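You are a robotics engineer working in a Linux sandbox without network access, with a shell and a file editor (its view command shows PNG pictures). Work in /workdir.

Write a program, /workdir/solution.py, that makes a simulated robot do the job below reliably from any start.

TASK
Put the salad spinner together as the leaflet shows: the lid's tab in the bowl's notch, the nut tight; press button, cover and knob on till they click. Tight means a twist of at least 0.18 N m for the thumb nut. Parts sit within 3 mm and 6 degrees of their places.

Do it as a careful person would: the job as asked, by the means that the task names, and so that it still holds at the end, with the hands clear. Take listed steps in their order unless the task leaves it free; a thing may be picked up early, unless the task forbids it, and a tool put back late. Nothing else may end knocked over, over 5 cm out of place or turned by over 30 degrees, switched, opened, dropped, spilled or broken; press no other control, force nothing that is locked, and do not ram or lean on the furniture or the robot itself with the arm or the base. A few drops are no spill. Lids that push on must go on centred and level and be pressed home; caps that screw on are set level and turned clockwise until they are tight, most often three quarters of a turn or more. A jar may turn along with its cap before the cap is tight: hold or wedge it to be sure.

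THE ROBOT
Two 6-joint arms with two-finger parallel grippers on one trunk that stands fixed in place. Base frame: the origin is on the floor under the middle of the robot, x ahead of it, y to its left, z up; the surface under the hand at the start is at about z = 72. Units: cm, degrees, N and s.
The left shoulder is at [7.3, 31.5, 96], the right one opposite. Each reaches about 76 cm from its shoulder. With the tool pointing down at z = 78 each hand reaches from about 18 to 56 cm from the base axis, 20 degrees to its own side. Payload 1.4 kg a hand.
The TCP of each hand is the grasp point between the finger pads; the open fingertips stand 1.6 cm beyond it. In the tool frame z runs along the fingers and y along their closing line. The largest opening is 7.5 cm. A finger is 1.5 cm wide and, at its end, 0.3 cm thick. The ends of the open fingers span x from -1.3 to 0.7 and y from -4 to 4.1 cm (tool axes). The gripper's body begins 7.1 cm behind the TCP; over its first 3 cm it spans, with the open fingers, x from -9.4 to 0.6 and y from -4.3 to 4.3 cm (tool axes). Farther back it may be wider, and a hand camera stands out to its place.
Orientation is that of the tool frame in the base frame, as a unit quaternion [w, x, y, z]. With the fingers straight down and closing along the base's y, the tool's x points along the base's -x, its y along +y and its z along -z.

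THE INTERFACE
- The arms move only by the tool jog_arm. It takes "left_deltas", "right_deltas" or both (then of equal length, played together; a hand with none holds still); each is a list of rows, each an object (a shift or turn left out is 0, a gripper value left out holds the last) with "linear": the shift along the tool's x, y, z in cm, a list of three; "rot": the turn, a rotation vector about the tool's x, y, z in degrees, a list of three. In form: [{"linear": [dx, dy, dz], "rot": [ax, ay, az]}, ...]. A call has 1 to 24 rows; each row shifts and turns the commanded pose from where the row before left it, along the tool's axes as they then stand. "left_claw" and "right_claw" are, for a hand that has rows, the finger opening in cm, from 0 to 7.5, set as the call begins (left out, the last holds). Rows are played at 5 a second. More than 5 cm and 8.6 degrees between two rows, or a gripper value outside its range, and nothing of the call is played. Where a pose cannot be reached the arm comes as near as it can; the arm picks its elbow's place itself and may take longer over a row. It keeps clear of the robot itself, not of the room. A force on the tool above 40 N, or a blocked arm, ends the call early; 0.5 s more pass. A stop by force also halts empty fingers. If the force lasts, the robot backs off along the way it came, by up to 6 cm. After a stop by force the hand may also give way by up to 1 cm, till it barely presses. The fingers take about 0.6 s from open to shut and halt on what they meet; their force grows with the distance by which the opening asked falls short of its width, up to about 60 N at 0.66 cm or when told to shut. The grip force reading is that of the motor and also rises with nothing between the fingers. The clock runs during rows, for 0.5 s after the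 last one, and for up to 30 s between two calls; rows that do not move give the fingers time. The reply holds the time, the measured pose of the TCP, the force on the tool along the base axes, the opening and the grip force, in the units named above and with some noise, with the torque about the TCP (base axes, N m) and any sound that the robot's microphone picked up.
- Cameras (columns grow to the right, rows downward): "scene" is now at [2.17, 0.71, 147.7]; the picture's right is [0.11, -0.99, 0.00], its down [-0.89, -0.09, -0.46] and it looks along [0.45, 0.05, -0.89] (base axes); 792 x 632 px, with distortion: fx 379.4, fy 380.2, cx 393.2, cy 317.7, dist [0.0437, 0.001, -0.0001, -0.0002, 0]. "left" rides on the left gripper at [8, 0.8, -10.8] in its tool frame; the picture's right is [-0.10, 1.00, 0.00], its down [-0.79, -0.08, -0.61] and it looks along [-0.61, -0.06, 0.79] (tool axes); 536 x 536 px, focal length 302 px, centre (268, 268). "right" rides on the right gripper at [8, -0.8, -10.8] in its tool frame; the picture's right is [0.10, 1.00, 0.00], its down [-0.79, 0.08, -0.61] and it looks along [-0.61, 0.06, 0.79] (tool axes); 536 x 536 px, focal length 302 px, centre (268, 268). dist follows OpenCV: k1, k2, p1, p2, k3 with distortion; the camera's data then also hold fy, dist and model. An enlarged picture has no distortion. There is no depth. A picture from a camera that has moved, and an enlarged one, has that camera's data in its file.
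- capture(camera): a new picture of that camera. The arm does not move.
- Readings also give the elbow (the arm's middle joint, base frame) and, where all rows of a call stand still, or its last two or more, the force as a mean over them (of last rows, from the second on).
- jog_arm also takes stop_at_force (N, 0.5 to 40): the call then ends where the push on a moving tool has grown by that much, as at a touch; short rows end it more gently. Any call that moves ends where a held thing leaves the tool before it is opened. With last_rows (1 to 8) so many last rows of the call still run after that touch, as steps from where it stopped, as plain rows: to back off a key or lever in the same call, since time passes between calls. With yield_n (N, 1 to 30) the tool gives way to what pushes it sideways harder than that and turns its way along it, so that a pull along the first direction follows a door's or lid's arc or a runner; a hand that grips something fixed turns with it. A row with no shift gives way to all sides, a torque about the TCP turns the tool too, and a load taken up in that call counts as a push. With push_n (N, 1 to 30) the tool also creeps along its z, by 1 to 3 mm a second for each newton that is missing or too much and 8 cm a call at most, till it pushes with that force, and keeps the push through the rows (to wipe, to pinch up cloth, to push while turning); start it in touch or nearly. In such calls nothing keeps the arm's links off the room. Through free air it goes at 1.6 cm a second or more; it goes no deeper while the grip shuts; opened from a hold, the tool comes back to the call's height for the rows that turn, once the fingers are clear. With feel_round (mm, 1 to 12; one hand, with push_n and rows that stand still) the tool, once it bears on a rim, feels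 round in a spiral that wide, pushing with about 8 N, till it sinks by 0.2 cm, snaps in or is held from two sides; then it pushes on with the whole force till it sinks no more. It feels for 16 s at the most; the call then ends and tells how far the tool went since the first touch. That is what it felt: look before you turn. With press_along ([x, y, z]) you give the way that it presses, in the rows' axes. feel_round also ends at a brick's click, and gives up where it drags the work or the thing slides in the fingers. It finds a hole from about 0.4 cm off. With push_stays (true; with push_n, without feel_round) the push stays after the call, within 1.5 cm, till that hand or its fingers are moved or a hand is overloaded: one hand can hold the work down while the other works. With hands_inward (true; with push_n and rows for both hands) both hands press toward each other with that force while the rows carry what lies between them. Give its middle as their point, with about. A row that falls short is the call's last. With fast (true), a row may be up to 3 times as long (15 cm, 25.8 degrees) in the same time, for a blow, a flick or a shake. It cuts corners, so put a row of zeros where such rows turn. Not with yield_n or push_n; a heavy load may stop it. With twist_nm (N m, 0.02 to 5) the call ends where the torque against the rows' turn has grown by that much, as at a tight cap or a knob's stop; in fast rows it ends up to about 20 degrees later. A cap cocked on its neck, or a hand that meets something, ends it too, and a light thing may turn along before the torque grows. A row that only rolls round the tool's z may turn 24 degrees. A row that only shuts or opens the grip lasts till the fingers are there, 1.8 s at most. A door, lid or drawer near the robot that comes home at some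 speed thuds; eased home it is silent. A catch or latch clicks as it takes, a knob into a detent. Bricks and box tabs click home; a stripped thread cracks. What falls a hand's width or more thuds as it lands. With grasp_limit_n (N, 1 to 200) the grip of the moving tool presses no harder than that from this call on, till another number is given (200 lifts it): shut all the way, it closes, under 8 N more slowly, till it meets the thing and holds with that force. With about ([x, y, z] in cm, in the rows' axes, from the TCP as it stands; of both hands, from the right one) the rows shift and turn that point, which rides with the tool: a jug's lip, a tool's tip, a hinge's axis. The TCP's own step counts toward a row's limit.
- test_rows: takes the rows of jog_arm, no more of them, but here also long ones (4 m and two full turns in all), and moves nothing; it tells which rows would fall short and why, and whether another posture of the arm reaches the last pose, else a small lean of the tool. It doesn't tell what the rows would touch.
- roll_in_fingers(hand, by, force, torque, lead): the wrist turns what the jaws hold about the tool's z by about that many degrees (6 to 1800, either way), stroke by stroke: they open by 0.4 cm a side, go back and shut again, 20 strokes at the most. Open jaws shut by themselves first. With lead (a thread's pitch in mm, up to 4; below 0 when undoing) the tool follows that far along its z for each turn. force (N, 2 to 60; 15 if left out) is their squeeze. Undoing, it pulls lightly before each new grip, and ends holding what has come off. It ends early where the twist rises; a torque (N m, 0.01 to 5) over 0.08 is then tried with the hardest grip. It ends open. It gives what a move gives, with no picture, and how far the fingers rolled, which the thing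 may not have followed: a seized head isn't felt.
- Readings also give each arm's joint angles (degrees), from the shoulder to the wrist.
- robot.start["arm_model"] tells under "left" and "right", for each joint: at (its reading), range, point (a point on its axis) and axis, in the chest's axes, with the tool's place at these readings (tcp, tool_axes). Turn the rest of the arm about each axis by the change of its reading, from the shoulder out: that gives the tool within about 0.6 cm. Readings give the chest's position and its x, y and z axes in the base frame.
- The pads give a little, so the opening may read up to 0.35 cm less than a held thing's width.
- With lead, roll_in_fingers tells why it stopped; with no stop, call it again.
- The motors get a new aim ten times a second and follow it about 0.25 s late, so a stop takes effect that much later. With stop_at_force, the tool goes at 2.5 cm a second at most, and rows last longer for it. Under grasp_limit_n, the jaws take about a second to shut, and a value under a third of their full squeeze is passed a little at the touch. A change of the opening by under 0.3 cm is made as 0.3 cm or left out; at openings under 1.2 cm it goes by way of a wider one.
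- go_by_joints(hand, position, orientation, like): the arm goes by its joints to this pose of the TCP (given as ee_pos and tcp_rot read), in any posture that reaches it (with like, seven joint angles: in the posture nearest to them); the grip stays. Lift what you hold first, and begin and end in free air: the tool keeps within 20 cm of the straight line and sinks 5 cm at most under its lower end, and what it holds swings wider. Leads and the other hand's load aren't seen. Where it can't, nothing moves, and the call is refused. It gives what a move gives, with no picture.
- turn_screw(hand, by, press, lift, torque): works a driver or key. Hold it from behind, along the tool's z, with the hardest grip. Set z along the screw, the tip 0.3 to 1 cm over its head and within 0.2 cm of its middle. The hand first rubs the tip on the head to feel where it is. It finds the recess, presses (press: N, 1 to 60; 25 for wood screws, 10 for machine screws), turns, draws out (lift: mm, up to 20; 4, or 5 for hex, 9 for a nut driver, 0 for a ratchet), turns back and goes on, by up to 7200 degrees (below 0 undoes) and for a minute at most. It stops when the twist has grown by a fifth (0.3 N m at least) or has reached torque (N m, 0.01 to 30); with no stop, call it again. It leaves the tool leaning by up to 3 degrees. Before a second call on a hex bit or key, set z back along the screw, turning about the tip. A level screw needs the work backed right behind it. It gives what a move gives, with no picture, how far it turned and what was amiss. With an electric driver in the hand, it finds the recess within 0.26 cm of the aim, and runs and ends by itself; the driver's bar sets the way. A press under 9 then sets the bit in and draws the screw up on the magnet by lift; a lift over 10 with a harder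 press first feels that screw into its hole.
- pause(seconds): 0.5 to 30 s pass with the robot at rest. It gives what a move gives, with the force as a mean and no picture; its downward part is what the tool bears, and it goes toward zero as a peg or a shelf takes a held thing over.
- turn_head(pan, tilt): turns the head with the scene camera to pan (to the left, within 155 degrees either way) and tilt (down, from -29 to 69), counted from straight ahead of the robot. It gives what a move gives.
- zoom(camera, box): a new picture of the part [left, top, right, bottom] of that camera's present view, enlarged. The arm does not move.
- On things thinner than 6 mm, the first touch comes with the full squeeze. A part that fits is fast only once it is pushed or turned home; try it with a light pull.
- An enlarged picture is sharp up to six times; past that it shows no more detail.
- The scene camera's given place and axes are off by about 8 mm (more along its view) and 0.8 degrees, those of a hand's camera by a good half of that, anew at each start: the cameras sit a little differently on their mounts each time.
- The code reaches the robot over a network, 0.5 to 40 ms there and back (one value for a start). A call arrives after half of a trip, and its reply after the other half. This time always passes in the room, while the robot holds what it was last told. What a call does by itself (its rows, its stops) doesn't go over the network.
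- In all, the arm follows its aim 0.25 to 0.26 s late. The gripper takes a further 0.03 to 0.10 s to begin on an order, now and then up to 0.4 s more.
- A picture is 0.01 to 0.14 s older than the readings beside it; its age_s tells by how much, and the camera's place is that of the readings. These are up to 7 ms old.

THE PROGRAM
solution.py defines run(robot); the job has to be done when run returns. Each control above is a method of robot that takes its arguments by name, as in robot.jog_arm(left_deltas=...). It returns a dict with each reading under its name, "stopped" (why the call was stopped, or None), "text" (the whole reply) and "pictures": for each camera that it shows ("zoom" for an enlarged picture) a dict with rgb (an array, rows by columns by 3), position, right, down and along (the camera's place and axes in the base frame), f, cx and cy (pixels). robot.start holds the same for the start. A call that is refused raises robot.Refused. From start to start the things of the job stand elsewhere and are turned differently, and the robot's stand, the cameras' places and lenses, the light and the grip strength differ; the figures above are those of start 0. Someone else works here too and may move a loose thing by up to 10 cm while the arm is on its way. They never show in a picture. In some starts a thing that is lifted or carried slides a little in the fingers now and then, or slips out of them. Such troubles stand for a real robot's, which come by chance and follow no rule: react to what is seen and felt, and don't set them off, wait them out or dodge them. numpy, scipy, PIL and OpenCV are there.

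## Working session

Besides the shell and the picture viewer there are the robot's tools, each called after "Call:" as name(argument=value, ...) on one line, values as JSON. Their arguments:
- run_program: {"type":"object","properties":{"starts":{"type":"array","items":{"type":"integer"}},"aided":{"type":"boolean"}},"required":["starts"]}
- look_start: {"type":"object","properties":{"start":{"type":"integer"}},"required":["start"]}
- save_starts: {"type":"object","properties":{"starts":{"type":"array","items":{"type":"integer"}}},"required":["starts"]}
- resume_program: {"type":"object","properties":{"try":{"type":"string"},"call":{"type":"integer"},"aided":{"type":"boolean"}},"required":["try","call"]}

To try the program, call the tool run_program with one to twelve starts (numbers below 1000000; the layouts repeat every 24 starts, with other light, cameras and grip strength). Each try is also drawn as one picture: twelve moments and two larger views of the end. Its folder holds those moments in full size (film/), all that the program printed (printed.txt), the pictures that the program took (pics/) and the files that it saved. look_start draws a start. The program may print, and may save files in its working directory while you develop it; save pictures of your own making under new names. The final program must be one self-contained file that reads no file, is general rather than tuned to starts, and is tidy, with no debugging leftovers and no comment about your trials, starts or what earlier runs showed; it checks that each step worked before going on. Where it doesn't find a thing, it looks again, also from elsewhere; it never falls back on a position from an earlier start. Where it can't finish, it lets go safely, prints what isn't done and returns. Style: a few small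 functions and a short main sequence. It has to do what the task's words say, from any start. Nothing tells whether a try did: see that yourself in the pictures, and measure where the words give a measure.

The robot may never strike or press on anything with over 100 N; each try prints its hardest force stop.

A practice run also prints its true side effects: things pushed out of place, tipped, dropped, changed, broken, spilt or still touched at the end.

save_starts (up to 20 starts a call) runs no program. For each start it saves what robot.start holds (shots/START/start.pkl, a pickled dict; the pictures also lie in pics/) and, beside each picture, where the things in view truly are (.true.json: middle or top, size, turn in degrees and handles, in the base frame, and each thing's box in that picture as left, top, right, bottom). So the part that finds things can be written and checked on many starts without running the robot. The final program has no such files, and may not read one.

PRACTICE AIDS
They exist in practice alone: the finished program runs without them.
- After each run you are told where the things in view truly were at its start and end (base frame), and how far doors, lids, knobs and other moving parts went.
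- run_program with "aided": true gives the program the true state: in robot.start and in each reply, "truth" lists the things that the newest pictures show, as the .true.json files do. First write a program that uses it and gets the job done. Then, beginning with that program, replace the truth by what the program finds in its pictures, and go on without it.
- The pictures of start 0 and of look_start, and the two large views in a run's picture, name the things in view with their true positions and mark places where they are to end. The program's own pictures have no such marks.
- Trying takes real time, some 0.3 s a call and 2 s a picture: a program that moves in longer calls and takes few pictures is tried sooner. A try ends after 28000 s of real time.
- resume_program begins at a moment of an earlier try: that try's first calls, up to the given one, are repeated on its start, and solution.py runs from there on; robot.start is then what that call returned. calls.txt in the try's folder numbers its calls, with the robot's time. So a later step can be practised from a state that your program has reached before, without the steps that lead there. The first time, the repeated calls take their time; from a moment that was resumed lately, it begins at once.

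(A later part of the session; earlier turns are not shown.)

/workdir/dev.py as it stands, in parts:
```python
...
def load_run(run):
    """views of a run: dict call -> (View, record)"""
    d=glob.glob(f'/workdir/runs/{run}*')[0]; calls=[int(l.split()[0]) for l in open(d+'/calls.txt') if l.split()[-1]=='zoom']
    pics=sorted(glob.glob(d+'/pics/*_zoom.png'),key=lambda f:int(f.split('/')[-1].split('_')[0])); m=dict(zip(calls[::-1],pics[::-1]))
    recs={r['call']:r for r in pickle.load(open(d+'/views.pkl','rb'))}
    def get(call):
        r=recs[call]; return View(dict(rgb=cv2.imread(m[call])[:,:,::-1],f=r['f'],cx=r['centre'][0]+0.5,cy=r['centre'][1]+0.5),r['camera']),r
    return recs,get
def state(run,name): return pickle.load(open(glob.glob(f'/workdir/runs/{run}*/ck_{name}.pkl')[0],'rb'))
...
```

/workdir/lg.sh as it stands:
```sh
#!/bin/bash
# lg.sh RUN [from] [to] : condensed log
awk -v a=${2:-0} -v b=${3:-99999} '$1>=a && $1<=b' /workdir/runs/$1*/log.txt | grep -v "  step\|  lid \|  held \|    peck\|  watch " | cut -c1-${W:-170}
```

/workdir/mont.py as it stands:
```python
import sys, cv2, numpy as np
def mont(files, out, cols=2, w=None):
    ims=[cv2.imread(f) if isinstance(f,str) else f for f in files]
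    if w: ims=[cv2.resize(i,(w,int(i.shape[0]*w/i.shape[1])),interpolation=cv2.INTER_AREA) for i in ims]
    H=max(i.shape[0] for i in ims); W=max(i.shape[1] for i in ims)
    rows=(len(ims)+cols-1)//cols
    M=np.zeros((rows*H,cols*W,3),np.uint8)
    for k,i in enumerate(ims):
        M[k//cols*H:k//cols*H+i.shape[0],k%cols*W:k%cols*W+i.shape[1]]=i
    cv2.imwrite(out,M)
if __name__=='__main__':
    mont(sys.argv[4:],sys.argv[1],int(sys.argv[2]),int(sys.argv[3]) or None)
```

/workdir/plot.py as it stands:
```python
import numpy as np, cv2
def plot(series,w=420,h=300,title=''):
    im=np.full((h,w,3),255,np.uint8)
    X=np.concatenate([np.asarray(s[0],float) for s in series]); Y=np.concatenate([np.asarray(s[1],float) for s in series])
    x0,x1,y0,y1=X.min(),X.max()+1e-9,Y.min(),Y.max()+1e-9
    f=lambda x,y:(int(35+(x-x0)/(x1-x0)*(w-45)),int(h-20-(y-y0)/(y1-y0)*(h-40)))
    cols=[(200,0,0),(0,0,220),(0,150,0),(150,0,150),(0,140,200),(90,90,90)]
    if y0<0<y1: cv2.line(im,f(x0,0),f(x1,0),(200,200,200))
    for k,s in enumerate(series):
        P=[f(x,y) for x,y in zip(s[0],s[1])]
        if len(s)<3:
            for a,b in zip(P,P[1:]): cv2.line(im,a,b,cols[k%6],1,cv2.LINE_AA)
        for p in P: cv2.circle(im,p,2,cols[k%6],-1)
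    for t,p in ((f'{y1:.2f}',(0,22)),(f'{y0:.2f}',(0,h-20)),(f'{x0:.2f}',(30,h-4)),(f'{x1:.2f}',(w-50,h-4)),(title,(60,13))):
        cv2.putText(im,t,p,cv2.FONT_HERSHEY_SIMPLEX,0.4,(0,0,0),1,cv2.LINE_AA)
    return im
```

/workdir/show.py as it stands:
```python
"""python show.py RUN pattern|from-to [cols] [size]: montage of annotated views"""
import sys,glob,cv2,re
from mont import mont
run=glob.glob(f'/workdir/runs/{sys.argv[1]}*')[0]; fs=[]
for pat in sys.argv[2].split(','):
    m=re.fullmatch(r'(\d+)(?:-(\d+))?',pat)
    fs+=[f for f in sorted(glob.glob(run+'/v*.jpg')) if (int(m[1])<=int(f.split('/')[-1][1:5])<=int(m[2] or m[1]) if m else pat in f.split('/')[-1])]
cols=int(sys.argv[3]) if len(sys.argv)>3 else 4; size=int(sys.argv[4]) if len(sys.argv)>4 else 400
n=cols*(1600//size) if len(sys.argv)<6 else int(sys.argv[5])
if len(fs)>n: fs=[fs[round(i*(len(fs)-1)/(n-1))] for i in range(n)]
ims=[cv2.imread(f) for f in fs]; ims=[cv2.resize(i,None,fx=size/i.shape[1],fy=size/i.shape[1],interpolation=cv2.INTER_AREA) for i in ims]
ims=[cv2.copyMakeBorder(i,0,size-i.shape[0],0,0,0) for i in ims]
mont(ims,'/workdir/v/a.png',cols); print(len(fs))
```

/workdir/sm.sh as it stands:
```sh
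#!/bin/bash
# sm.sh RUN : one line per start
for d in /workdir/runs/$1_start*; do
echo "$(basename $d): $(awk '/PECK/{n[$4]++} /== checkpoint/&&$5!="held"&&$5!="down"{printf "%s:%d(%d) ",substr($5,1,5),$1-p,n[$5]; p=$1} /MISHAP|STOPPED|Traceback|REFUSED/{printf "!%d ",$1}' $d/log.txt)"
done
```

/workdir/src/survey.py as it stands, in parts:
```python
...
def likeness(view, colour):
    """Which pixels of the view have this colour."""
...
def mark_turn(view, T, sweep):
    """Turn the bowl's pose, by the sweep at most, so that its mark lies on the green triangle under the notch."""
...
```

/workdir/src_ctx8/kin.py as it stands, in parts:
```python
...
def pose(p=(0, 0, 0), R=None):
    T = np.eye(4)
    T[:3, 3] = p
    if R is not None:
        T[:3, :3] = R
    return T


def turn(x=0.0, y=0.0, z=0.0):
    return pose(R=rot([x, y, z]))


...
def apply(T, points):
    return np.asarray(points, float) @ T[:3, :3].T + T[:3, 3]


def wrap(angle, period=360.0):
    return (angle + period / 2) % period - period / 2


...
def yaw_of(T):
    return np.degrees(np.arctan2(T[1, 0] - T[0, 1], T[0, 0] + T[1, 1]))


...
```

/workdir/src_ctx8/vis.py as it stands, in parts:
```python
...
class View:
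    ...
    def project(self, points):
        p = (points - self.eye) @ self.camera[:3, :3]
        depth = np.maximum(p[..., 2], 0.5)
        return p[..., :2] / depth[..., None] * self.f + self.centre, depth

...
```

Call:
run_program(starts=[55,53,25,30,32,33,35,36,37,38,39,40])

```text
start 55: the program ran to its end; ended at 759 s after 759 calls; force stops 0; side effects: none; picture: runs/051_start55/film.png
truly, at the start (base frame, cm): spinner basket middle [57.0, -33.0, 76.5], turned -90.0 degrees; drive plate middle [54.3, -53.4, 75.2], turned 2.0 degrees; spinner lid middle [58.0, 15.7, 76.0], turned -88.0 degrees; bearing bush middle [41.0, 6.0, 73.5], turned -76.0 degrees; small gear middle [44.1, 13.1, 73.6], turned -85.0 degrees; large gear middle [42.3, 22.7, 74.6], turned -88.0 degrees; crank arm middle [40.1, -38.0, 74.1], turned -49.0 degrees; brake button middle [45.5, 31.6, 74.0], turned -86.0 degrees; gear cover middle [35.1, -24.9, 74.0], turned 51.0 degrees; thumb nut middle [37.1, -55.6, 73.3], turned -63.0 degrees; crank knob middle [64.2, 29.9, 74.0], turned -133.0 degrees; spinner bowl middle [55.0, -12.0, 76.9], turned -90.0 degrees; right drying board middle [52.5, -43.0, 72.4], turned -90.0 degrees; left drying board middle [53.6, 20.6, 72.4], turned -88.0 degrees
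truly, at the end (base frame, cm): spinner basket middle [55.0, -11.9, 76.6], turned -67.0 degrees; spinner lid middle [54.7, -12.0, 84.4], turned -90.0 degrees; bearing bush middle [54.9, -12.0, 82.3], turned -78.0 degrees; small gear middle [55.0, -11.9, 83.9], turned -120.0 degrees; large gear middle [54.8, -15.5, 84.8], turned -90.0 degrees; crank arm middle [54.8, -18.4, 86.8], turned -90.0 degrees; brake button middle [54.9, -6.0, 83.5], turned -127.0 degrees; gear cover middle [54.9, -14.1, 83.8], turned -90.0 degrees; thumb nut middle [54.9, -15.5, 88.1], turned -60.0 degrees; crank knob middle [64.5, 29.7, 74.0], turned -55.0 degrees; right drying board middle [52.5, -43.0, 72.4], turned -90.0 degrees
bush: it is not where it was; trying again
stopped early
real time 861 s, cpu 127 s, calls 759

start 53: the program ran to its end; ended at 758 s after 715 calls; force stops 0; side effects: none; picture: runs/051_start53/film.png
truly, at the start (base frame, cm): spinner basket middle [57.0, -18.0, 76.5], turned -90.0 degrees; drive plate middle [55.4, -42.8, 75.2], turned 14.0 degrees; spinner lid middle [56.8, 25.5, 76.0], turned -90.0 degrees; bearing bush middle [37.0, 25.0, 73.2], turned -50.0 degrees; small gear middle [40.2, 46.6, 73.3], turned -158.0 degrees; large gear middle [36.5, 36.7, 74.3], turned -46.0 degrees; crank arm middle [37.0, -44.4, 73.9], turned 75.0 degrees; brake button middle [57.5, 48.5, 73.2], turned 23.0 degrees; gear cover middle [37.4, 2.7, 73.6], turned -53.0 degrees; thumb nut middle [41.2, -30.9, 73.5], turned -124.0 degrees; crank knob middle [57.7, 43.4, 74.0], turned 15.0 degrees; left drying board middle [52.5, 30.5, 72.4], turned -90.0 degrees; spinner bowl middle [55.0, 3.0, 76.9], turned -90.0 degrees; right drying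 board middle [52.5, -28.0, 72.4], turned -90.0 degrees
truly, at the end (base frame, cm): spinner basket middle [54.9, 2.8, 76.6], turned -62.0 degrees; spinner lid middle [54.8, 2.9, 84.4], turned -90.0 degrees; bearing bush middle [55.0, 2.9, 82.3], turned -88.0 degrees; small gear middle [55.0, 2.8, 83.9], turned 100.0 degrees; large gear middle [54.9, -0.6, 84.8], turned -96.0 degrees; crank arm middle [54.7, -3.4, 86.8], turned -94.0 degrees; brake button middle [55.0, 8.9, 83.5], turned -22.0 degrees; gear cover middle [55.0, 0.8, 83.8], turned -90.0 degrees; thumb nut middle [55.0, -0.6, 88.1], turned -95.0 degrees; crank knob middle [57.7, 43.4, 74.0], turned 15.0 degrees
stopped early
real time 854 s, cpu 128 s, calls 715

start 25: the program ran to its end; ended at 686 s after 632 calls; force stops 0; side effects: none; picture: runs/051_start25/film.png
truly, at the start (base frame, cm): spinner basket middle [55.0, -19.8, 76.5], turned -90.0 degrees; drive plate middle [61.4, -40.7, 75.2], turned 12.0 degrees; spinner lid middle [56.0, 27.3, 76.0], turned -91.0 degrees; bearing bush middle [40.0, 21.2, 73.5], turned 5.0 degrees; small gear middle [39.4, 28.9, 73.6], turned 3.0 degrees; large gear middle [37.4, 36.5, 74.6], turned 102.0 degrees; crank arm middle [38.7, -26.1, 74.1], turned 97.0 degrees; brake button middle [40.1, 47.0, 74.0], turned 83.0 degrees; gear cover middle [35.4, -2.0, 73.6], turned -58.0 degrees; thumb nut middle [36.5, -39.2, 73.5], turned 119.0 degrees; crank knob middle [63.5, 40.7, 74.0], turned 8.0 degrees; spinner bowl middle [55.0, 3.0, 76.9], turned -90.0 degrees; left drying board middle [51.8, 32.4, 72.4], turned -91.0 degrees; right drying board middle [50.5, -29.8, 72.4], turned -90.0 degrees
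truly, at the end (base frame, cm): spinner basket middle [54.9, 2.9, 76.6], turned -58.0 degrees; drive plate middle [54.9, 2.9, 82.1], turned 62.0 degrees; spinner lid middle [54.6, 2.8, 84.4], turned -88.0 degrees; bearing bush middle [54.9, 2.8, 82.3], turned 1.0 degrees; small gear middle [54.9, 2.9, 83.9], turned -27.0 degrees; large gear middle [55.0, -0.7, 84.8], turned 92.0 degrees; crank arm middle [55.2, -3.5, 86.8], turned -88.0 degrees; brake button middle [54.7, 8.8, 83.5], turned 21.0 degrees; gear cover middle [54.9, 0.8, 83.8], turned -88.0 degrees; thumb nut middle [55.0, -0.6, 88.1], turned 175.0 degrees; crank knob middle [63.6, 40.2, 74.0], turned -68.0 degrees
stopped early
real time 780 s, cpu 113 s, calls 632

start 30: the program ran to its end; ended at 1126 s after 1216 calls; force stops 0; side effects: none; picture: runs/051_start30/film.png
truly, at the start (base frame, cm): spinner basket middle [57.4, -23.9, 76.5], turned -87.0 degrees; drive plate middle [58.6, -45.8, 75.2], turned -112.0 degrees; spinner lid middle [56.8, 20.5, 76.0], turned -90.0 degrees; bearing bush middle [42.6, 14.8, 73.5], turned -133.0 degrees; small gear middle [45.0, 41.7, 73.3], turned -172.0 degrees; large gear middle [36.2, 31.1, 74.3], turned -15.0 degrees; crank arm middle [41.3, -38.0, 74.1], turned -18.0 degrees; brake button middle [45.5, 36.1, 74.0], turned 99.0 degrees; gear cover middle [35.8, -20.0, 74.2], turned -34.0 degrees; thumb nut middle [37.1, -44.7, 72.7], turned 158.0 degrees; crank knob middle [50.5, 33.6, 74.0], turned 77.0 degrees; left drying board middle [52.5, 25.5, 72.4], turned -90.0 degrees; spinner bowl middle [55.0, -2.0, 76.9], turned -90.0 degrees; right drying board middle [53.5, -34.2, 72.4], turned -87.0 degrees
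truly, at the end (base frame, cm): spinner basket middle [54.9, -1.8, 76.6], turned -73.0 degrees; spinner lid middle [54.6, -1.9, 84.4], turned -89.0 degrees; bearing bush middle [54.8, -1.9, 82.3], turned -159.0 degrees; small gear middle [54.9, -1.8, 83.9], turned 114.0 degrees; large gear middle [54.9, -5.3, 84.8], turned -86.0 degrees; crank arm middle [55.2, -8.1, 86.8], turned -86.0 degrees; brake button middle [54.7, 4.1, 83.5], turned 52.0 degrees; gear cover middle [54.9, -3.9, 83.8], turned -88.0 degrees; thumb nut middle [54.9, -5.3, 88.1], turned -144.0 degrees; crank knob middle [50.5, 33.6, 74.0], turned 77.0 degrees
cover: it would not go on; trying again
cover: the right arm stopped in row 9 (right hand): the held thing left the tool; the commanded pose is now the measured one; trying again
cover: it did not click; trying again
stopped early
real time 1254 s, cpu 186 s, calls 1216

start 32: the program ran to its end; ended at 850 s after 818 calls; force stops 0; side effects: none; picture: runs/051_start32/film.png
truly, at the start (base frame, cm): spinner basket middle [57.0, -33.0, 76.5], turned -88.0 degrees; drive plate middle [66.6, -57.0, 75.2], turned 60.0 degrees; spinner lid middle [61.2, 9.8, 76.0], turned -2.0 degrees; bearing bush middle [41.2, 22.3, 73.5], turned 117.0 degrees; small gear middle [40.0, 4.8, 73.6], turned 166.0 degrees; large gear middle [39.4, 29.2, 74.6], turned 74.0 degrees; crank arm middle [37.8, -41.2, 74.1], turned -40.0 degrees; brake button middle [46.7, 24.8, 74.0], turned -72.0 degrees; gear cover middle [37.3, -13.5, 73.6], turned -62.0 degrees; thumb nut middle [40.2, -57.6, 73.5], turned -137.0 degrees; crank knob middle [63.7, 23.8, 74.0], turned 144.0 degrees; spinner bowl middle [55.0, -12.0, 76.9],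 turned -90.0 degrees; left drying board middle [52.5, 15.5, 72.4], turned -90.0 degrees
truly, at the end (base frame, cm): spinner basket middle [55.1, -12.0, 76.6], turned -57.0 degrees; spinner lid middle [54.9, -12.0, 84.4], turned -90.0 degrees; bearing bush middle [55.1, -11.9, 82.3], turned 100.0 degrees; small gear middle [55.1, -11.9, 83.9], turned 87.0 degrees; large gear middle [55.0, -15.5, 84.8], turned -1.0 degrees; crank arm middle [55.0, -18.3, 86.8], turned -91.0 degrees; brake button middle [55.1, -6.0, 83.5], turned -86.0 degrees; gear cover middle [55.1, -14.0, 83.8], turned -90.0 degrees; thumb nut middle [55.1, -15.4, 88.1], turned -75.0 degrees; crank knob middle [63.5, 23.5, 74.0], turned -139.0 degrees; right drying board middle [52.9, -43.2, 72.4], turned -88.0 degrees
crank: the right arm stopped in row 6 (right hand): the held thing left the tool; the commanded pose is now the measured one; trying again
stopped early
real time 970 s, cpu 152 s, calls 818

start 33: the program ran to its end; ended at 1636 s after 2053 calls; force stops 0; side effects: none; picture: runs/051_start33/film.png
truly, at the start (base frame, cm): spinner basket middle [60.4, -14.8, 76.5], turned -91.0 degrees; drive plate middle [63.3, -37.0, 75.2], turned 72.0 degrees; spinner lid middle [57.4, 30.5, 76.0], turned -87.0 degrees; bearing bush middle [39.1, 23.3, 73.5], turned -177.0 degrees; small gear middle [44.1, 51.0, 73.3], turned -127.0 degrees; large gear middle [36.9, 46.4, 74.4], turned -20.0 degrees; crank arm middle [38.7, -41.0, 74.1], turned 64.0 degrees; brake button middle [43.7, 29.3, 74.0], turned 161.0 degrees; gear cover middle [37.6, 12.6, 73.6], turned -73.0 degrees; thumb nut middle [41.5, -33.1, 73.5], turned -89.0 degrees; crank knob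 middle [56.1, 46.1, 74.0], turned 90.0 degrees; left drying board middle [52.9, 35.3, 72.4], turned -87.0 degrees; spinner bowl middle [55.0, 8.0, 76.9], turned -90.0 degrees; right drying board middle [52.1, -24.4, 72.4], turned -89.0 degrees
truly, at the end (base frame, cm): spinner basket middle [56.3, 7.8, 76.6], turned -73.0 degrees; drive plate middle [56.4, 7.7, 82.1], turned 120.0 degrees; spinner lid middle [58.4, 31.6, 76.0], turned -80.0 degrees; bearing bush middle [39.1, 23.3, 73.5], turned -177.0 degrees; small gear middle [44.1, 51.0, 73.3], turned -127.0 degrees; large gear middle [36.9, 46.4, 74.4], turned -20.0 degrees; crank arm middle [38.7, -41.0, 74.1], turned 64.0 degrees; brake button middle [43.8, 29.3, 74.0], turned 161.0 degrees; gear cover middle [37.6, 12.6, 73.6], turned -73.0 degrees; thumb nut middle [41.5, -33.1, 73.5], turned -89.0 degrees; crank knob middle [56.1, 46.1, 74.0], turned 90.0 degrees
lid: it would not go on; trying again
lid: it would not go on; trying again
lid: it would not go on; trying again
lid: it would not go on; trying again
lid: it would not go on; trying again
lid: it would not go on; trying again
lid: it would not go on; trying again
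lid: it would not go on; trying again
Stopped: no way was found to mount the lid
Not done: lid, bush, small gear, large gear, button, cover, crank, nut, knob, tightening the nut
real time 1720 s, cpu 160 s, calls 2053

start 35: the program ran to its end; ended at 835 s after 798 calls; force stops 0; side effects: none; picture: runs/051_start35/film.png
truly, at the start (base frame, cm): spinner basket middle [59.7, -25.4, 76.5], turned 95.0 degrees; drive plate middle [64.4, -46.1, 75.2], turned -162.0 degrees; spinner lid middle [58.5, 20.3, 76.0], turned -88.0 degrees; bearing bush middle [37.0, 13.6, 72.7], turned -71.0 degrees; small gear middle [41.1, 18.8, 73.6], turned 97.0 degrees; large gear middle [42.7, 27.2, 74.6], turned -88.0 degrees; crank arm middle [36.9, -33.5, 74.1], turned 69.0 degrees; brake button middle [43.9, 37.5, 74.0], turned -119.0 degrees; gear cover middle [39.5, -21.0, 74.4], turned 126.0 degrees; thumb nut middle [38.5, -50.1, 73.5], turned -105.0 degrees; crank knob middle [56.0, 39.7, 73.9], turned -145.0 degrees; spinner bowl middle [55.0, -2.0, 76.9], turned -90.0 degrees; left drying board middle [54.0, 25.1, 72.4], turned -88.0 degrees; right drying board middle [51.7, -35.5, 72.4], turned -89.0 degrees
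truly, at the end (base frame, cm): spinner basket middle [54.9, -2.1, 76.6], turned 112.0 degrees; drive plate middle [55.0, -2.1, 82.1], turned -119.0 degrees; spinner lid middle [54.7, -2.1, 84.4], turned -89.0 degrees; bearing bush middle [54.9, -2.1, 82.3], turned -120.0 degrees; small gear middle [55.0, -2.1, 83.9], turned 57.0 degrees; large gear middle [54.9, -5.6, 84.8], turned -87.0 degrees; crank arm middle [55.1, -8.4, 86.8], turned -86.0 degrees; brake button middle [54.8, 3.9, 83.5], turned -163.0 degrees; gear cover middle [55.0, -4.1, 83.8], turned -89.0 degrees; thumb nut middle [55.0, -5.5, 88.1], turned -40.0 degrees; crank knob middle [56.0, 39.7, 73.9], turned -145.0 degrees; right drying board middle [51.7, -35.5, 72.4], turned -89.0 degrees
bush: it is not where it was; trying again
stopped early
real time 966 s, cpu 155 s, calls 798

start 36: the program ran to its end; ended at 690 s after 635 calls; force stops 0; side effects: none; picture: runs/051_start36/film.png
truly, at the start (base frame, cm): spinner basket middle [57.0, -13.0, 76.5], turned -90.0 degrees; drive plate middle [60.1, -34.6, 75.2], turned -13.0 degrees; spinner lid middle [58.5, 32.8, 76.0], turned -86.0 degrees; bearing bush middle [38.4, 27.6, 72.8], turned -114.0 degrees; small gear middle [41.7, 54.3, 73.2], turned 0.0 degrees; large gear middle [49.3, 47.9, 74.6], turned -3.0 degrees; crank arm middle [41.8, -41.1, 74.1], turned 80.0 degrees; brake button middle [43.4, 33.7, 74.0], turned 166.0 degrees; gear cover middle [36.0, 5.4, 73.6], turned 72.0 degrees; thumb nut middle [38.8, -29.6, 73.5], turned -36.0 degrees; crank knob middle [55.8, 51.0, 74.0], turned 43.0 degrees; left drying board middle [53.8, 37.5, 72.4], turned -86.0 degrees; spinner bowl middle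 [55.0, 8.0, 76.9], turned -90.0 degrees; right drying board middle [52.5, -23.0, 72.4], turned -90.0 degrees
truly, at the end (base frame, cm): spinner basket middle [55.0, 8.1, 76.6], turned -74.0 degrees; drive plate middle [55.1, 8.0, 82.1], turned 29.0 degrees; spinner lid middle [54.8, 8.0, 84.4], turned -92.0 degrees; bearing bush middle [55.0, 8.0, 82.3], turned -148.0 degrees; small gear middle [32.8, 23.9, 73.2], turned -97.0 degrees; large gear middle [49.3, 47.9, 74.6], turned -3.0 degrees; crank arm middle [41.8, -41.1, 74.1], turned 80.0 degrees; brake button middle [43.4, 33.7, 74.0], turned 166.0 degrees; gear cover middle [36.0, 5.4, 73.6], turned 72.0 degrees; thumb nut middle [38.8, -29.6, 73.5], turned -36.0 degrees; crank knob middle [55.8, 51.0, 74.0], turned 43.0 degrees
basket: it is not where it was; trying again
Stopped: no way was found to mount the small gear
Not done: small gear, large gear, button, cover, crank, nut, knob, tightening the nut
real time 726 s, cpu 110 s, calls 635

start 37: the program ran to its end; ended at 898 s after 869 calls; force stops 0; side effects: none; picture: runs/051_start37/film.png
truly, at the start (base frame, cm): spinner basket middle [60.2, -22.7, 76.5], turned -80.0 degrees; drive plate middle [65.5, -47.4, 75.2], turned 130.0 degrees; spinner lid middle [56.8, 20.5, 76.0], turned -90.0 degrees; bearing bush middle [41.3, 13.0, 73.5], turned -90.0 degrees; small gear middle [45.6, 33.5, 73.6], turned -163.0 degrees; large gear middle [43.6, 42.3, 74.3], turned -13.0 degrees; crank arm middle [39.8, -31.3, 74.1], turned 16.0 degrees; brake button middle [43.7, 26.7, 74.0], turned 21.0 degrees; gear cover middle [34.9, -18.1, 74.2], turned 117.0 degrees; thumb nut middle [38.1, -51.8, 73.3], turned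 -113.0 degrees; crank knob middle [54.0, 43.2, 73.2], turned 65.0 degrees; left drying board middle [52.5, 25.5, 72.4], turned -90.0 degrees; spinner bowl middle [55.0, -2.0, 76.9], turned -90.0 degrees; right drying board middle [52.5, -33.8, 72.4], turned -87.0 degrees
truly, at the end (base frame, cm): spinner basket middle [55.1, -2.1, 76.6], turned -67.0 degrees; spinner lid middle [54.8, -1.9, 84.4], turned -90.0 degrees; bearing bush middle [55.0, -2.0, 82.3], turned -93.0 degrees; small gear middle [55.1, -2.0, 83.9], turned -177.0 degrees; large gear middle [55.0, -5.5, 84.8], turned -93.0 degrees; crank arm middle [54.8, -8.3, 86.8], turned -93.0 degrees; brake button middle [55.0, 4.1, 83.5], turned -10.0 degrees; gear cover middle [55.0, -4.0, 83.8], turned -89.0 degrees; thumb nut middle [55.0, -5.4, 88.1], turned -55.0 degrees; crank knob middle [54.0, 43.2, 73.2], turned 65.0 degrees
stopped early
real time 1005 s, cpu 165 s, calls 869

start 38: the program ran to its end; ended at 782 s after 744 calls; force stops 0; side effects: none; picture: runs/051_start38/film.png
truly, at the start (base frame, cm): spinner basket middle [57.0, -33.0, 76.5], turned -90.0 degrees; drive plate middle [56.7, -54.3, 75.2], turned -173.0 degrees; spinner lid middle [55.8, 13.3, 76.0], turned -88.0 degrees; bearing bush middle [46.1, 29.3, 73.5], turned 57.0 degrees; small gear middle [39.5, 9.1, 73.6], turned 77.0 degrees; large gear middle [36.5, 22.4, 74.6], turned 3.0 degrees; crank arm middle [38.3, -44.7, 74.1], turned -178.0 degrees; brake button middle [39.4, 31.3, 74.0], turned -154.0 degrees; gear cover middle [36.1, -30.7, 74.2], turned -1.0 degrees; thumb nut middle [42.0, -49.5, 73.5], turned 142.0 degrees; crank knob middle [55.4, 29.3, 74.0], turned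 -179.0 degrees; spinner bowl middle [55.0, -12.0, 76.9], turned -90.0 degrees; left drying board middle [51.3, 18.1, 72.4], turned -88.0 degrees
truly, at the end (base frame, cm): spinner basket middle [54.9, -12.0, 76.6], turned -68.0 degrees; spinner lid middle [54.8, -12.0, 84.4], turned -90.0 degrees; bearing bush middle [54.9, -12.0, 82.3], turned 0.0 degrees; small gear middle [54.9, -12.0, 83.9], turned 62.0 degrees; large gear middle [55.0, -15.5, 84.8], turned 1.0 degrees; crank arm middle [55.1, -18.2, 86.8], turned -89.0 degrees; brake button middle [55.0, -6.0, 83.5], turned 165.0 degrees; gear cover middle [55.0, -14.1, 83.8], turned -91.0 degrees; thumb nut middle [55.0, -15.5, 88.1], turned -176.0 degrees; crank knob middle [55.4, 29.0, 74.0], turned -101.0 degrees; right drying board middle [52.5, -43.0, 72.4], turned -90.0 degrees
bush: it is not where it was; trying again
small gear: it has slipped; trying again
stopped early
real time 898 s, cpu 142 s, calls 744

start 39: the program ran to its end; ended at 936 s after 885 calls; force stops 0; side effects: none; picture: runs/051_start39/film.png
truly, at the start (base frame, cm): spinner basket middle [56.8, -33.0, 76.5], turned -88.0 degrees; drive plate middle [58.7, -55.5, 75.2], turned 106.0 degrees; spinner lid middle [58.8, 11.6, 76.0], turned -89.0 degrees; bearing bush middle [39.2, 2.3, 73.2], turned 96.0 degrees; small gear middle [43.4, 10.8, 73.6], turned -89.0 degrees; large gear middle [49.3, 28.7, 74.6], turned 179.0 degrees; crank arm middle [40.5, -40.3, 74.1], turned 58.0 degrees; brake button middle [42.3, 37.4, 73.2], turned -83.0 degrees; gear cover middle [35.0, -21.8, 74.0], turned 90.0 degrees; thumb nut middle [36.2, -51.9, 72.7], turned -180.0 degrees; crank knob middle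 [64.5, 28.6, 74.0], turned 52.0 degrees; right drying board middle [52.6, -43.1, 72.4], turned -88.0 degrees; left drying board middle [54.5, 16.5, 72.4], turned -89.0 degrees
truly, at the end (base frame, cm): spinner basket middle [55.0, -11.9, 76.6], turned -68.0 degrees; spinner lid middle [54.9, -11.9, 84.4], turned -89.0 degrees; bearing bush middle [55.1, -11.9, 82.3], turned 31.0 degrees; small gear middle [55.0, -11.9, 83.9], turned -120.0 degrees; large gear middle [55.2, -15.4, 84.8], turned 92.0 degrees; crank arm middle [55.3, -18.3, 86.8], turned -88.0 degrees; brake button middle [55.0, -5.9, 83.5], turned 177.0 degrees; gear cover middle [55.1, -14.0, 83.8], turned -89.0 degrees; thumb nut middle [55.1, -15.4, 88.1], turned -126.0 degrees; crank knob middle [64.5, 28.6, 74.0], turned 52.0 degrees; right drying board middle [52.6, -43.1, 72.4], turned -88.0 degrees
large gear: it is not where it was; trying again
stopped early
real time 998 s, cpu 150 s, calls 885

start 40: the program ran to its end; ended at 678 s after 635 calls; force stops 0; side effects: none; picture: runs/051_start40/film.png
truly, at the start (base frame, cm): spinner basket middle [59.4, -21.4, 76.5], turned 8.0 degrees; drive plate middle [53.6, -41.7, 75.2], turned 85.0 degrees; spinner lid middle [55.9, 28.7, 76.0], turned -89.0 degrees; bearing bush middle [39.8, 25.0, 73.5], turned -81.0 degrees; small gear middle [37.6, 31.2, 73.6], turned 8.0 degrees; large gear middle [38.4, 37.4, 74.6], turned 43.0 degrees; crank arm middle [39.4, -23.9, 74.1], turned -172.0 degrees; brake button middle [36.8, 47.0, 74.0], turned 89.0 degrees; gear cover middle [37.7, -9.0, 74.1], turned 6.0 degrees; thumb nut middle [38.0, -38.5, 73.5], turned 55.0 degrees; crank knob middle [53.1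, 47.0, 74.0], turned 34.0 degrees; left drying board middle [51.5, 33.7, 72.4], turned -89.0 degrees; spinner bowl middle [55.0, 3.0, 76.9], turned -90.0 degrees; right drying board middle [51.4, -29.6, 72.4], turned -89.0 degrees
truly, at the end (base frame, cm): spinner basket middle [55.0, 3.0, 76.6], turned 37.0 degrees; spinner lid middle [54.8, 3.0, 84.4], turned -89.0 degrees; bearing bush middle [55.0, 3.0, 82.3], turned -111.0 degrees; small gear middle [55.0, 3.0, 83.9], turned -59.0 degrees; large gear middle [55.1, -0.5, 84.8], turned -1.0 degrees; crank arm middle [55.1, -3.4, 86.8], turned -90.0 degrees; brake button middle [54.9, 9.0, 83.5], turned 31.0 degrees; gear cover middle [55.0, 0.9, 83.8], turned -88.0 degrees; thumb nut middle [55.1, -0.5, 88.1], turned 100.0 degrees; crank knob middle [53.1, 47.0, 74.0], turned 34.0 degrees; left drying board middle [51.5, 33.7, 72.4], turned -89.0 degrees
stopped early
real time 795 s, cpu 120 s, calls 635
```

```bash
cd /workdir; ./sm.sh 051; W=150 ./lg.sh 051_start33 60 470 | grep -v "align\|sight\|at grip\|gripped" | head -50
```

```text
051_start25: surve:64(0) baske:50(2) drive:50(2) lid:51(2) bush:52(2) small:41(1) large:58(2) butto:49(1) cover:79(4) crank:90(2) nut:48(1) 
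051_start30: surve:64(0) baske:53(2) drive:56(2) lid:87(3) bush:51(2) small:75(2) large:56(2) butto:50(1) !811 !846 !1005 cover:616(25) crank:62(2) nut:46(1) 
051_start32: surve:66(0) baske:74(3) drive:71(3) lid:71(2) bush:51(2) small:45(1) large:95(2) butto:66(2) cover:146(5) !709 crank:85(2) nut:48(1) 
051_start33: surve:66(0) baske:50(2) drive:56(2) !404 !643 !902 !1114 !1345 !1579 !1812 !2038 !2053 
051_start35: surve:68(0) baske:91(4) drive:54(2) lid:49(2) !272 bush:71(2) small:48(1) large:63(2) butto:49(1) cover:144(7) crank:106(3) nut:55(1) 
051_start36: surve:64(0) !70 baske:72(2) drive:53(2) lid:98(5) bush:54(2) !635 
051_start37: surve:66(0) baske:71(3) drive:56(2) lid:56(2) bush:65(2) small:51(1) large:54(2) butto:81(2) cover:133(5) crank:150(5) nut:86(1) 
051_start38: surve:66(0) baske:49(2) drive:54(2) lid:52(2) !235 bush:72(2) !347 small:134(1) large:61(2) butto:52(1) cover:98(4) crank:58(2) nut:48(1) 
051_start39: surve:65(0) baske:49(2) drive:57(2) lid:54(2) bush:94(2) small:57(1) !383 large:107(2) butto:89(1) cover:148(8) crank:116(3) nut:49(1) 
051_start40: surve:65(0) baske:54(2) drive:49(2) lid:54(2) bush:68(3) small:55(1) large:55(2) butto:47(1) cover:84(4) crank:57(2) nut:47(1) 
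051_start53: surve:64(0) baske:57(2) drive:60(3) lid:56(2) bush:94(2) small:47(1) large:55(2) butto:49(1) cover:90(4) crank:96(2) nut:47(1) 
051_start55: surve:66(0) baske:60(3) drive:52(2) lid:56(2) !245 bush:71(2) small:47(1) large:57(2) butto:52(1) cover:156(11) crank:63(2) nut:79(1) 
  61   60   lens 0.89 [-0.    0.    0.   -0.02 -0.05 -0.01]
  62   60   bowl 0.72 (54.45 7.67 71.92 t0.7 y5.0)
  62   60    learn right error [-0.05  0.09  0.04  0.64  0.17] offsets [ 0.22 -0.11  0.03 -2.21  0.1  -2.31 -1.38 -0.89 -0.14]
  66   68   track bowl 0.79 [ 0.   -0.    0.01  0.01  0.    0.  ]
  66   68   mark (54.43 7.73 71.95 t0.1 y0.0)
  66   68 == checkpoint survey real 144 cpu 25
  67   68   track bowl 0.79 [0.   0.   0.01 0.02 0.   0.  ]
  67   68   mark (54.43 7.73 71.95 t0.1 y-0.0)
  68   68   refind basket 0.93 (59.84 -15.15 72.82 t0.0 y-1.6)
  68   68   plan basket right home cost 0.40 q [  6.59  50.05 -10.12 -77.47   4.1    7.34] [ 30.15  61.77 -32.72 -66.8   -0.4    2.03] grip [ 1.38 -8.
  86   94 == checkpoint held basket real 170 cpu 30
  97  104   PECK basket 9.00 to [-0.33 -0.05  7.54 -0.3  -2.4   0.13]
 105  110   PECK basket 1.90 to [-0.16 -0.04  1.24 -0.43 -0.22  0.16]
 108  111   down [ 0.27 -0.01  1.06 -0.42 -0.95  0.21]
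 108  111 == checkpoint down basket real 191 cpu 31
 116  123   INSPECT basket 0.79 (54.43 7.76 72.93 t0.0 y13.3) [0.03 0.07 0.06] yaw 0.30
 116  123 == checkpoint basket real 198 cpu 32
 117  123   track basket 0.79 [0.04 0.04 0.01 0.04 0.12 0.  ]
 117  123   mark (54.47 7.77 71.95 t0.1 y-0.0)
 118  123   refind drive plate 0.77 (62.57 -37.30 73.81 t0.0 y71.7)
 118  123   plan drive plate right home cost 0.26 q [ -7.1   54.4   -3.53 -93.52   2.42   4.85] [ 36.34  57.49 -27.22 -72.7    5.8    8.31] grip [-0.2
 134  147 == checkpoint held drive plate real 218 cpu 35
 148  160   PECK drive plate 2.30 to [-0.26  0.01  1.27  0.63  0.06  0.42]
 159  165   PECK drive plate 0.80 to [-0.19 -0.01  0.16  0.48  0.41  0.54]
 164  169   down [-0.03 -0.01  0.16  0.55  0.05  0.53]
 164  169 == checkpoint down drive plate real 246 cpu 37
 172  182   INSPECT drive plate 0.75 (54.45 7.83 80.74 t0.1 y120.6) [0.05 0.07 0.14] yaw 0.67
 172  182 == checkpoint drive plate real 258 cpu 39
 173  182   track drive plate 0.74 [ 0.15  0.07 -0.15  0.08 -0.18  0.66]
 173  182   mark (54.62 7.84 71.95 t0.1 y-0.0)
 174  182   refind lid 0.86 (57.07 30.18 73.92 t0.0 y-87.6)
 174  182   plan lid left home cost 2.76 q [  4.44  58.77 -24.58 -44.97 -34.93 -72.77] [-26.68  52.46 -30.41 -51.2   21.57  37.51] grip [ 2.82 -0.17  
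 194  213 == checkpoint held lid real 296 cpu 46
 204  224   PECK lid 3.00 to [-0.18  0.06  2.28 -0.38 -1.64  0.16]
 217  233   PECK lid 0.70 to [ 0.11 -0.1   0.51 -0.65 -1.12 -0.27]
 237  245   PECK lid 0.70 to [ 0.19 -0.11  0.52 -0.65 -1.11 -0.66]
 250  254   PECK lid 0.70 to [ 0.12 -0.03  0.54 -0.45 -1.32  1.07]
 276  269   PECK lid 0.70 to [ 0.21 -0.12  0.52 -0.68 -1.02 -1.45]
 288  277   PECK lid 0.70 to [ 0.28 -0.13  0.49 -0.66 -1.51  1.54]
 302  286   PECK lid 0.70 to [ 0.34 -0.13  0.56 -0.5  -0.78 -1.48]
 320  298   PECK lid 0.70 to [ 0.28  0.04  0.6  -0.26 -0.73 -0.14]
 334  307   PECK lid 0.70 to [ 0.31 -0.09  0.54 -0.64 -0.68  0.17]
 354  320   PECK lid 0.70 to [ 0.25 -0.05  0.52 -0.77 -0.99  2.74]
 370  330   PECK lid 0.70 to [ 0.38 -0.08  0.63 -0.37 -0.02 -2.64]
 388  342   PECK lid 0.70 to [ 0.34 -0.    0.52 -0.58 -1.32  4.31]
 404  352   PECK lid 0.70 to [ 0.48 -0.13  0.7  -0.05  0.3  -4.08]
 404  352   MISHAP lid it would not go on
 412  364   laid (56.88 30.15 73.44 t1.3 y-87.0) lowest 72.81
 420  375   track drive plate 0.75 [ 0.12 -0.03  0.   -0.01  0.02 -0.54]
 420  375   mark (54.74 7.81 71.95 t0.1 y-0.0)
```

```bash
cd /workdir && cat > an41.py <<'E'
from dev import *
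def responses(view,T):
    x, z = np.mgrid[-1.4:1.41:0.1, 6.5:8.6:0.25].reshape(2, -1)
    A=np.arange(-180,180,0.5); poses=[T@turn(z=a) for a in A]
    uv = view.project(np.array([apply(P, np.c_[x, x ** 2 / 19 - 9.6, z]) for P in poses]))[0].astype(np.float32)
    green = cv2.remap(likeness(view, 'green').astype(np.float32), uv[..., 0], uv[..., 1], cv2.INTER_LINEAR)
    tri=np.clip(((z-7.1)*0.9/1.75-abs(x))/0.3+0.5,0,1); w=np.where(tri>0,tri/tri.sum(),0)-1.5*(1-tri)/(1-tri).sum()
    return A,green@w
for d in sorted(glob.glob('runs/05[01]_start*')):
    run=d[5:]; recs,get=load_run(run); B=state(run,'survey')['parts']['bowl']['pose']; line=run[4:]
    B=pose(B[:3,3])@turn(z=-90); n=0
    for c,r in recs.items():
        if r['name'].startswith(('find bowl','track basket','track drive')) and n<3:
            n+=1; v,r=get(c); T=r['items'][0][1]; Q=B.copy(); Q[:2,3]=T[:2,3]
            A,R=responses(v,Q); near=abs(A)<10; k=np.argmax(np.where(near,R,-9)); j=np.argmax(np.where(near,-9,R))
            line+=' | %s %.1f (%.1f) %.2f false %.0f %.2f'%(r['name'][5:9],A[k],wrap(yaw_of(mark_turn(v,Q,10))+90),R[k],A[j],R[j])
    print(line)
E
python an41.py
```

```text
start28 | bowl -0.5 (-0.6) 0.70 false -180 0.00 |  bas 0.5 (1.0) 0.83 false -132 0.00 |  dri 1.0 (1.0) 0.78 false -180 0.00
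start29 | bowl 0.5 (0.2) 0.70 false -180 0.00 |  bas 2.5 (2.6) 0.84 false -128 0.00 |  dri 2.5 (2.4) 0.75 false -180 0.00
start31 | bowl -1.0 (-1.0) 0.69 false -180 0.00 |  bas 0.5 (0.6) 0.83 false -136 0.00 |  dri 0.5 (0.2) 0.82 false -180 0.00
start34 | bowl 1.0 (0.6) 0.59 false -180 0.00 |  bas 2.0 (2.0) 0.80 false -128 0.00 |  dri 1.0 (1.4) 0.71 false -180 0.00
start25 | bowl 0.0 (-0.2) 0.65 false -180 0.00 |  bas 1.5 (1.4) 0.84 false -127 0.00 |  dri 0.5 (0.4) 0.82 false -180 0.00
start30 | bowl -0.5 (-0.6) 0.67 false -180 0.00 |  bas 0.5 (0.6) 0.81 false -126 0.00 |  dri 1.0 (0.8) 0.83 false -180 0.00
start32 | bowl -0.5 (-0.8) 0.72 false -180 0.00 |  bas -1.0 (-0.6) 0.82 false -136 0.00 |  dri -0.5 (-0.6) 0.84 false -180 0.00
start33 | bowl 0.0 (-0.0) 0.70 false -180 0.00 |  bas 0.5 (0.6) 0.78 false -116 0.00 |  dri 0.5 (0.6) 0.84 false -180 0.00
start35 | bowl 0.5 (0.6) 0.67 false -180 0.00 |  bas 1.5 (1.4) 0.83 false -128 0.00 |  dri 0.5 (0.2) 0.84 false -180 0.00
start36 | bowl 1.0 (0.4) 0.66 false -180 0.00 |  bas 0.0 (-0.2) 0.79 false -116 0.00 |  dri 0.0 (-0.4) 0.74 false -180 0.00
start37 | bowl -1.0 (-0.8) 0.68 false -180 0.00 |  bas -1.0 (-0.8) 0.83 false -130 0.00 |  dri -1.5 (-1.2) 0.84 false -180 0.00
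start38 | bowl -1.0 (-1.0) 0.68 false -180 0.00 |  bas -1.0 (-0.8) 0.80 false -136 0.00 |  dri -1.0 (-1.0) 0.62 false -180 0.00
start39 | bowl 0.0 (-0.4) 0.69 false -180 0.00 |  bas 0.5 (1.0) 0.82 false -138 0.00 |  dri 1.0 (1.2) 0.84 false -180 0.00
start40 | bowl 1.0 (1.4) 0.68 false -180 0.00 |  bas 2.5 (2.2) 0.82 false -122 0.00 |  dri 2.0 (2.0) 0.82 false -180 0.00
start53 | bowl 1.0 (0.8) 0.72 false -180 0.00 |  bas 1.0 (0.8) 0.81 false -120 0.00 |  dri 1.0 (1.0) 0.84 false -180 0.00
start55 | bowl 0.0 (-0.4) 0.66 false -180 0.00 |  bas 0.5 (1.0) 0.82 false -40 0.11 |  dri 1.0 (0.6) 0.80 false -39 0.09
```

```bash
cd /workdir && W=200 ./lg.sh 051_start36 340 640 | grep "plan\|laid\|refind\|find\|STOP" | head -40; python show.py 051_start36 refind_small 4 400 8
```

```text
 343  334   refind small gear 0.82 (42.89 53.51 73.72 t112.4 y110.6)
 344  334   plan small gear left to (33.65 25.50 74.09 t85.0 y15.0) cost 3.98 q [ 44.7   65.05 -26.82 -29.85 -14.06  49.99] [ -9.06  22.34  46.87 -81.86   0.93   9.16] grip [-0.87  0.23  0.54]
 372  371   laid (33.84 25.46 73.07 t85.6 y14.7) lowest 71.78
 380  380   refind small gear 0.78 (34.65 25.45 73.84 t114.3 y14.5)
 381  380   plan small gear left to (30.65 22.50 74.09 t85.0 y15.0) cost 3.37 q [ -6.72  57.53  -2.53 -28.57  -3.44   5.67] [-15.    26.08  41.95 -70.8   -0.59  15.24] grip [-0.84  0.22  0.7 ]
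 408  415   laid (30.84 22.43 73.17 t86.0 y14.9) lowest 71.88
 416  424   refind small gear 0.74 (31.58 22.41 73.77 t114.3 y14.7)
 417  424   plan small gear left to (33.65 27.00 74.09 t85.0 y15.0) cost 3.22 q [-12.7   44.03  18.4  -46.28  -4.5   11.9 ] [ -5.97  22.05  47.36 -82.14   0.39   6.13] grip [-0.87  0.23  0.54]
 445  459   laid (33.88 26.96 73.09 t85.5 y15.3) lowest 71.80
 453  468   refind small gear 0.78 (34.72 26.90 73.84 t114.3 y14.3)
 454  468   plan small gear left to (32.15 22.50 74.09 t85.0 y15.0) cost 3.35 q [ -4.72  57.43  -2.32 -28.63  -2.33   3.71] [-14.27  28.17  38.16 -69.1   -0.59  14.51] grip [-0.84  0.22  0.7 ]
 483  504   laid (32.08 22.52 73.15 t86.0 y15.3) lowest 71.86
 491  513   refind small gear 0.77 (32.88 22.54 73.77 t114.3 y15.0)
 492  513   plan small gear left to (35.15 27.00 74.09 t85.0 y15.0) cost 3.31 q [-11.95  45.84  14.61 -44.25  -4.37  11.5 ] [ -5.68  24.23  43.59 -80.55   0.34   5.84] grip [-0.87  0.23  0.54]
 520  548   laid (35.30 27.00 73.06 t85.3 y15.7) lowest 71.77
 528  557   refind small gear 0.79 (36.06 26.94 73.81 t114.2 y15.0)
 529  557   plan small gear left to (32.15 22.50 74.09 t85.0 y15.0) cost 3.35 q [ -4.41  59.58  -7.1  -26.12  -2.3    3.97] [-14.27  28.17  38.16 -69.1   -0.59  14.51] grip [-0.84  0.22  0.7 ]
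 556  592   laid (32.40 22.47 73.15 t85.7 y15.2) lowest 71.86
 564  602   refind small gear 0.75 (33.23 22.49 73.82 t114.4 y14.8)
 565  602   plan small gear left to (33.68 28.72 74.09 t85.0 y0.0) cost 3.33 q [-11.9   46.45  13.36 -43.56  -4.36  11.33] [ -3.43  21.89  47.63 -82.08  -2.64 -11.15] grip [-0.87  0.23  0.54]
 592  637   laid (33.72 28.69 73.10 t86.4 y0.5) lowest 71.80
 600  646   refind small gear 0.74 (34.45 28.54 73.79 t114.1 y-0.6)
 601  646   plan small gear left to (32.15 24.00 74.09 t85.0 y15.0) cost 3.33 q [ -7.15  56.22   0.15 -30.26   3.47  -6.99] [-11.45  27.7   39.02 -69.49  -0.59  11.69] grip [-0.84  0.22  0.7 ]
 629  681   laid (32.45 23.97 73.15 t85.2 y14.8) lowest 71.86
 635  690   STOPPED no way was found to mount the small gear
8
```

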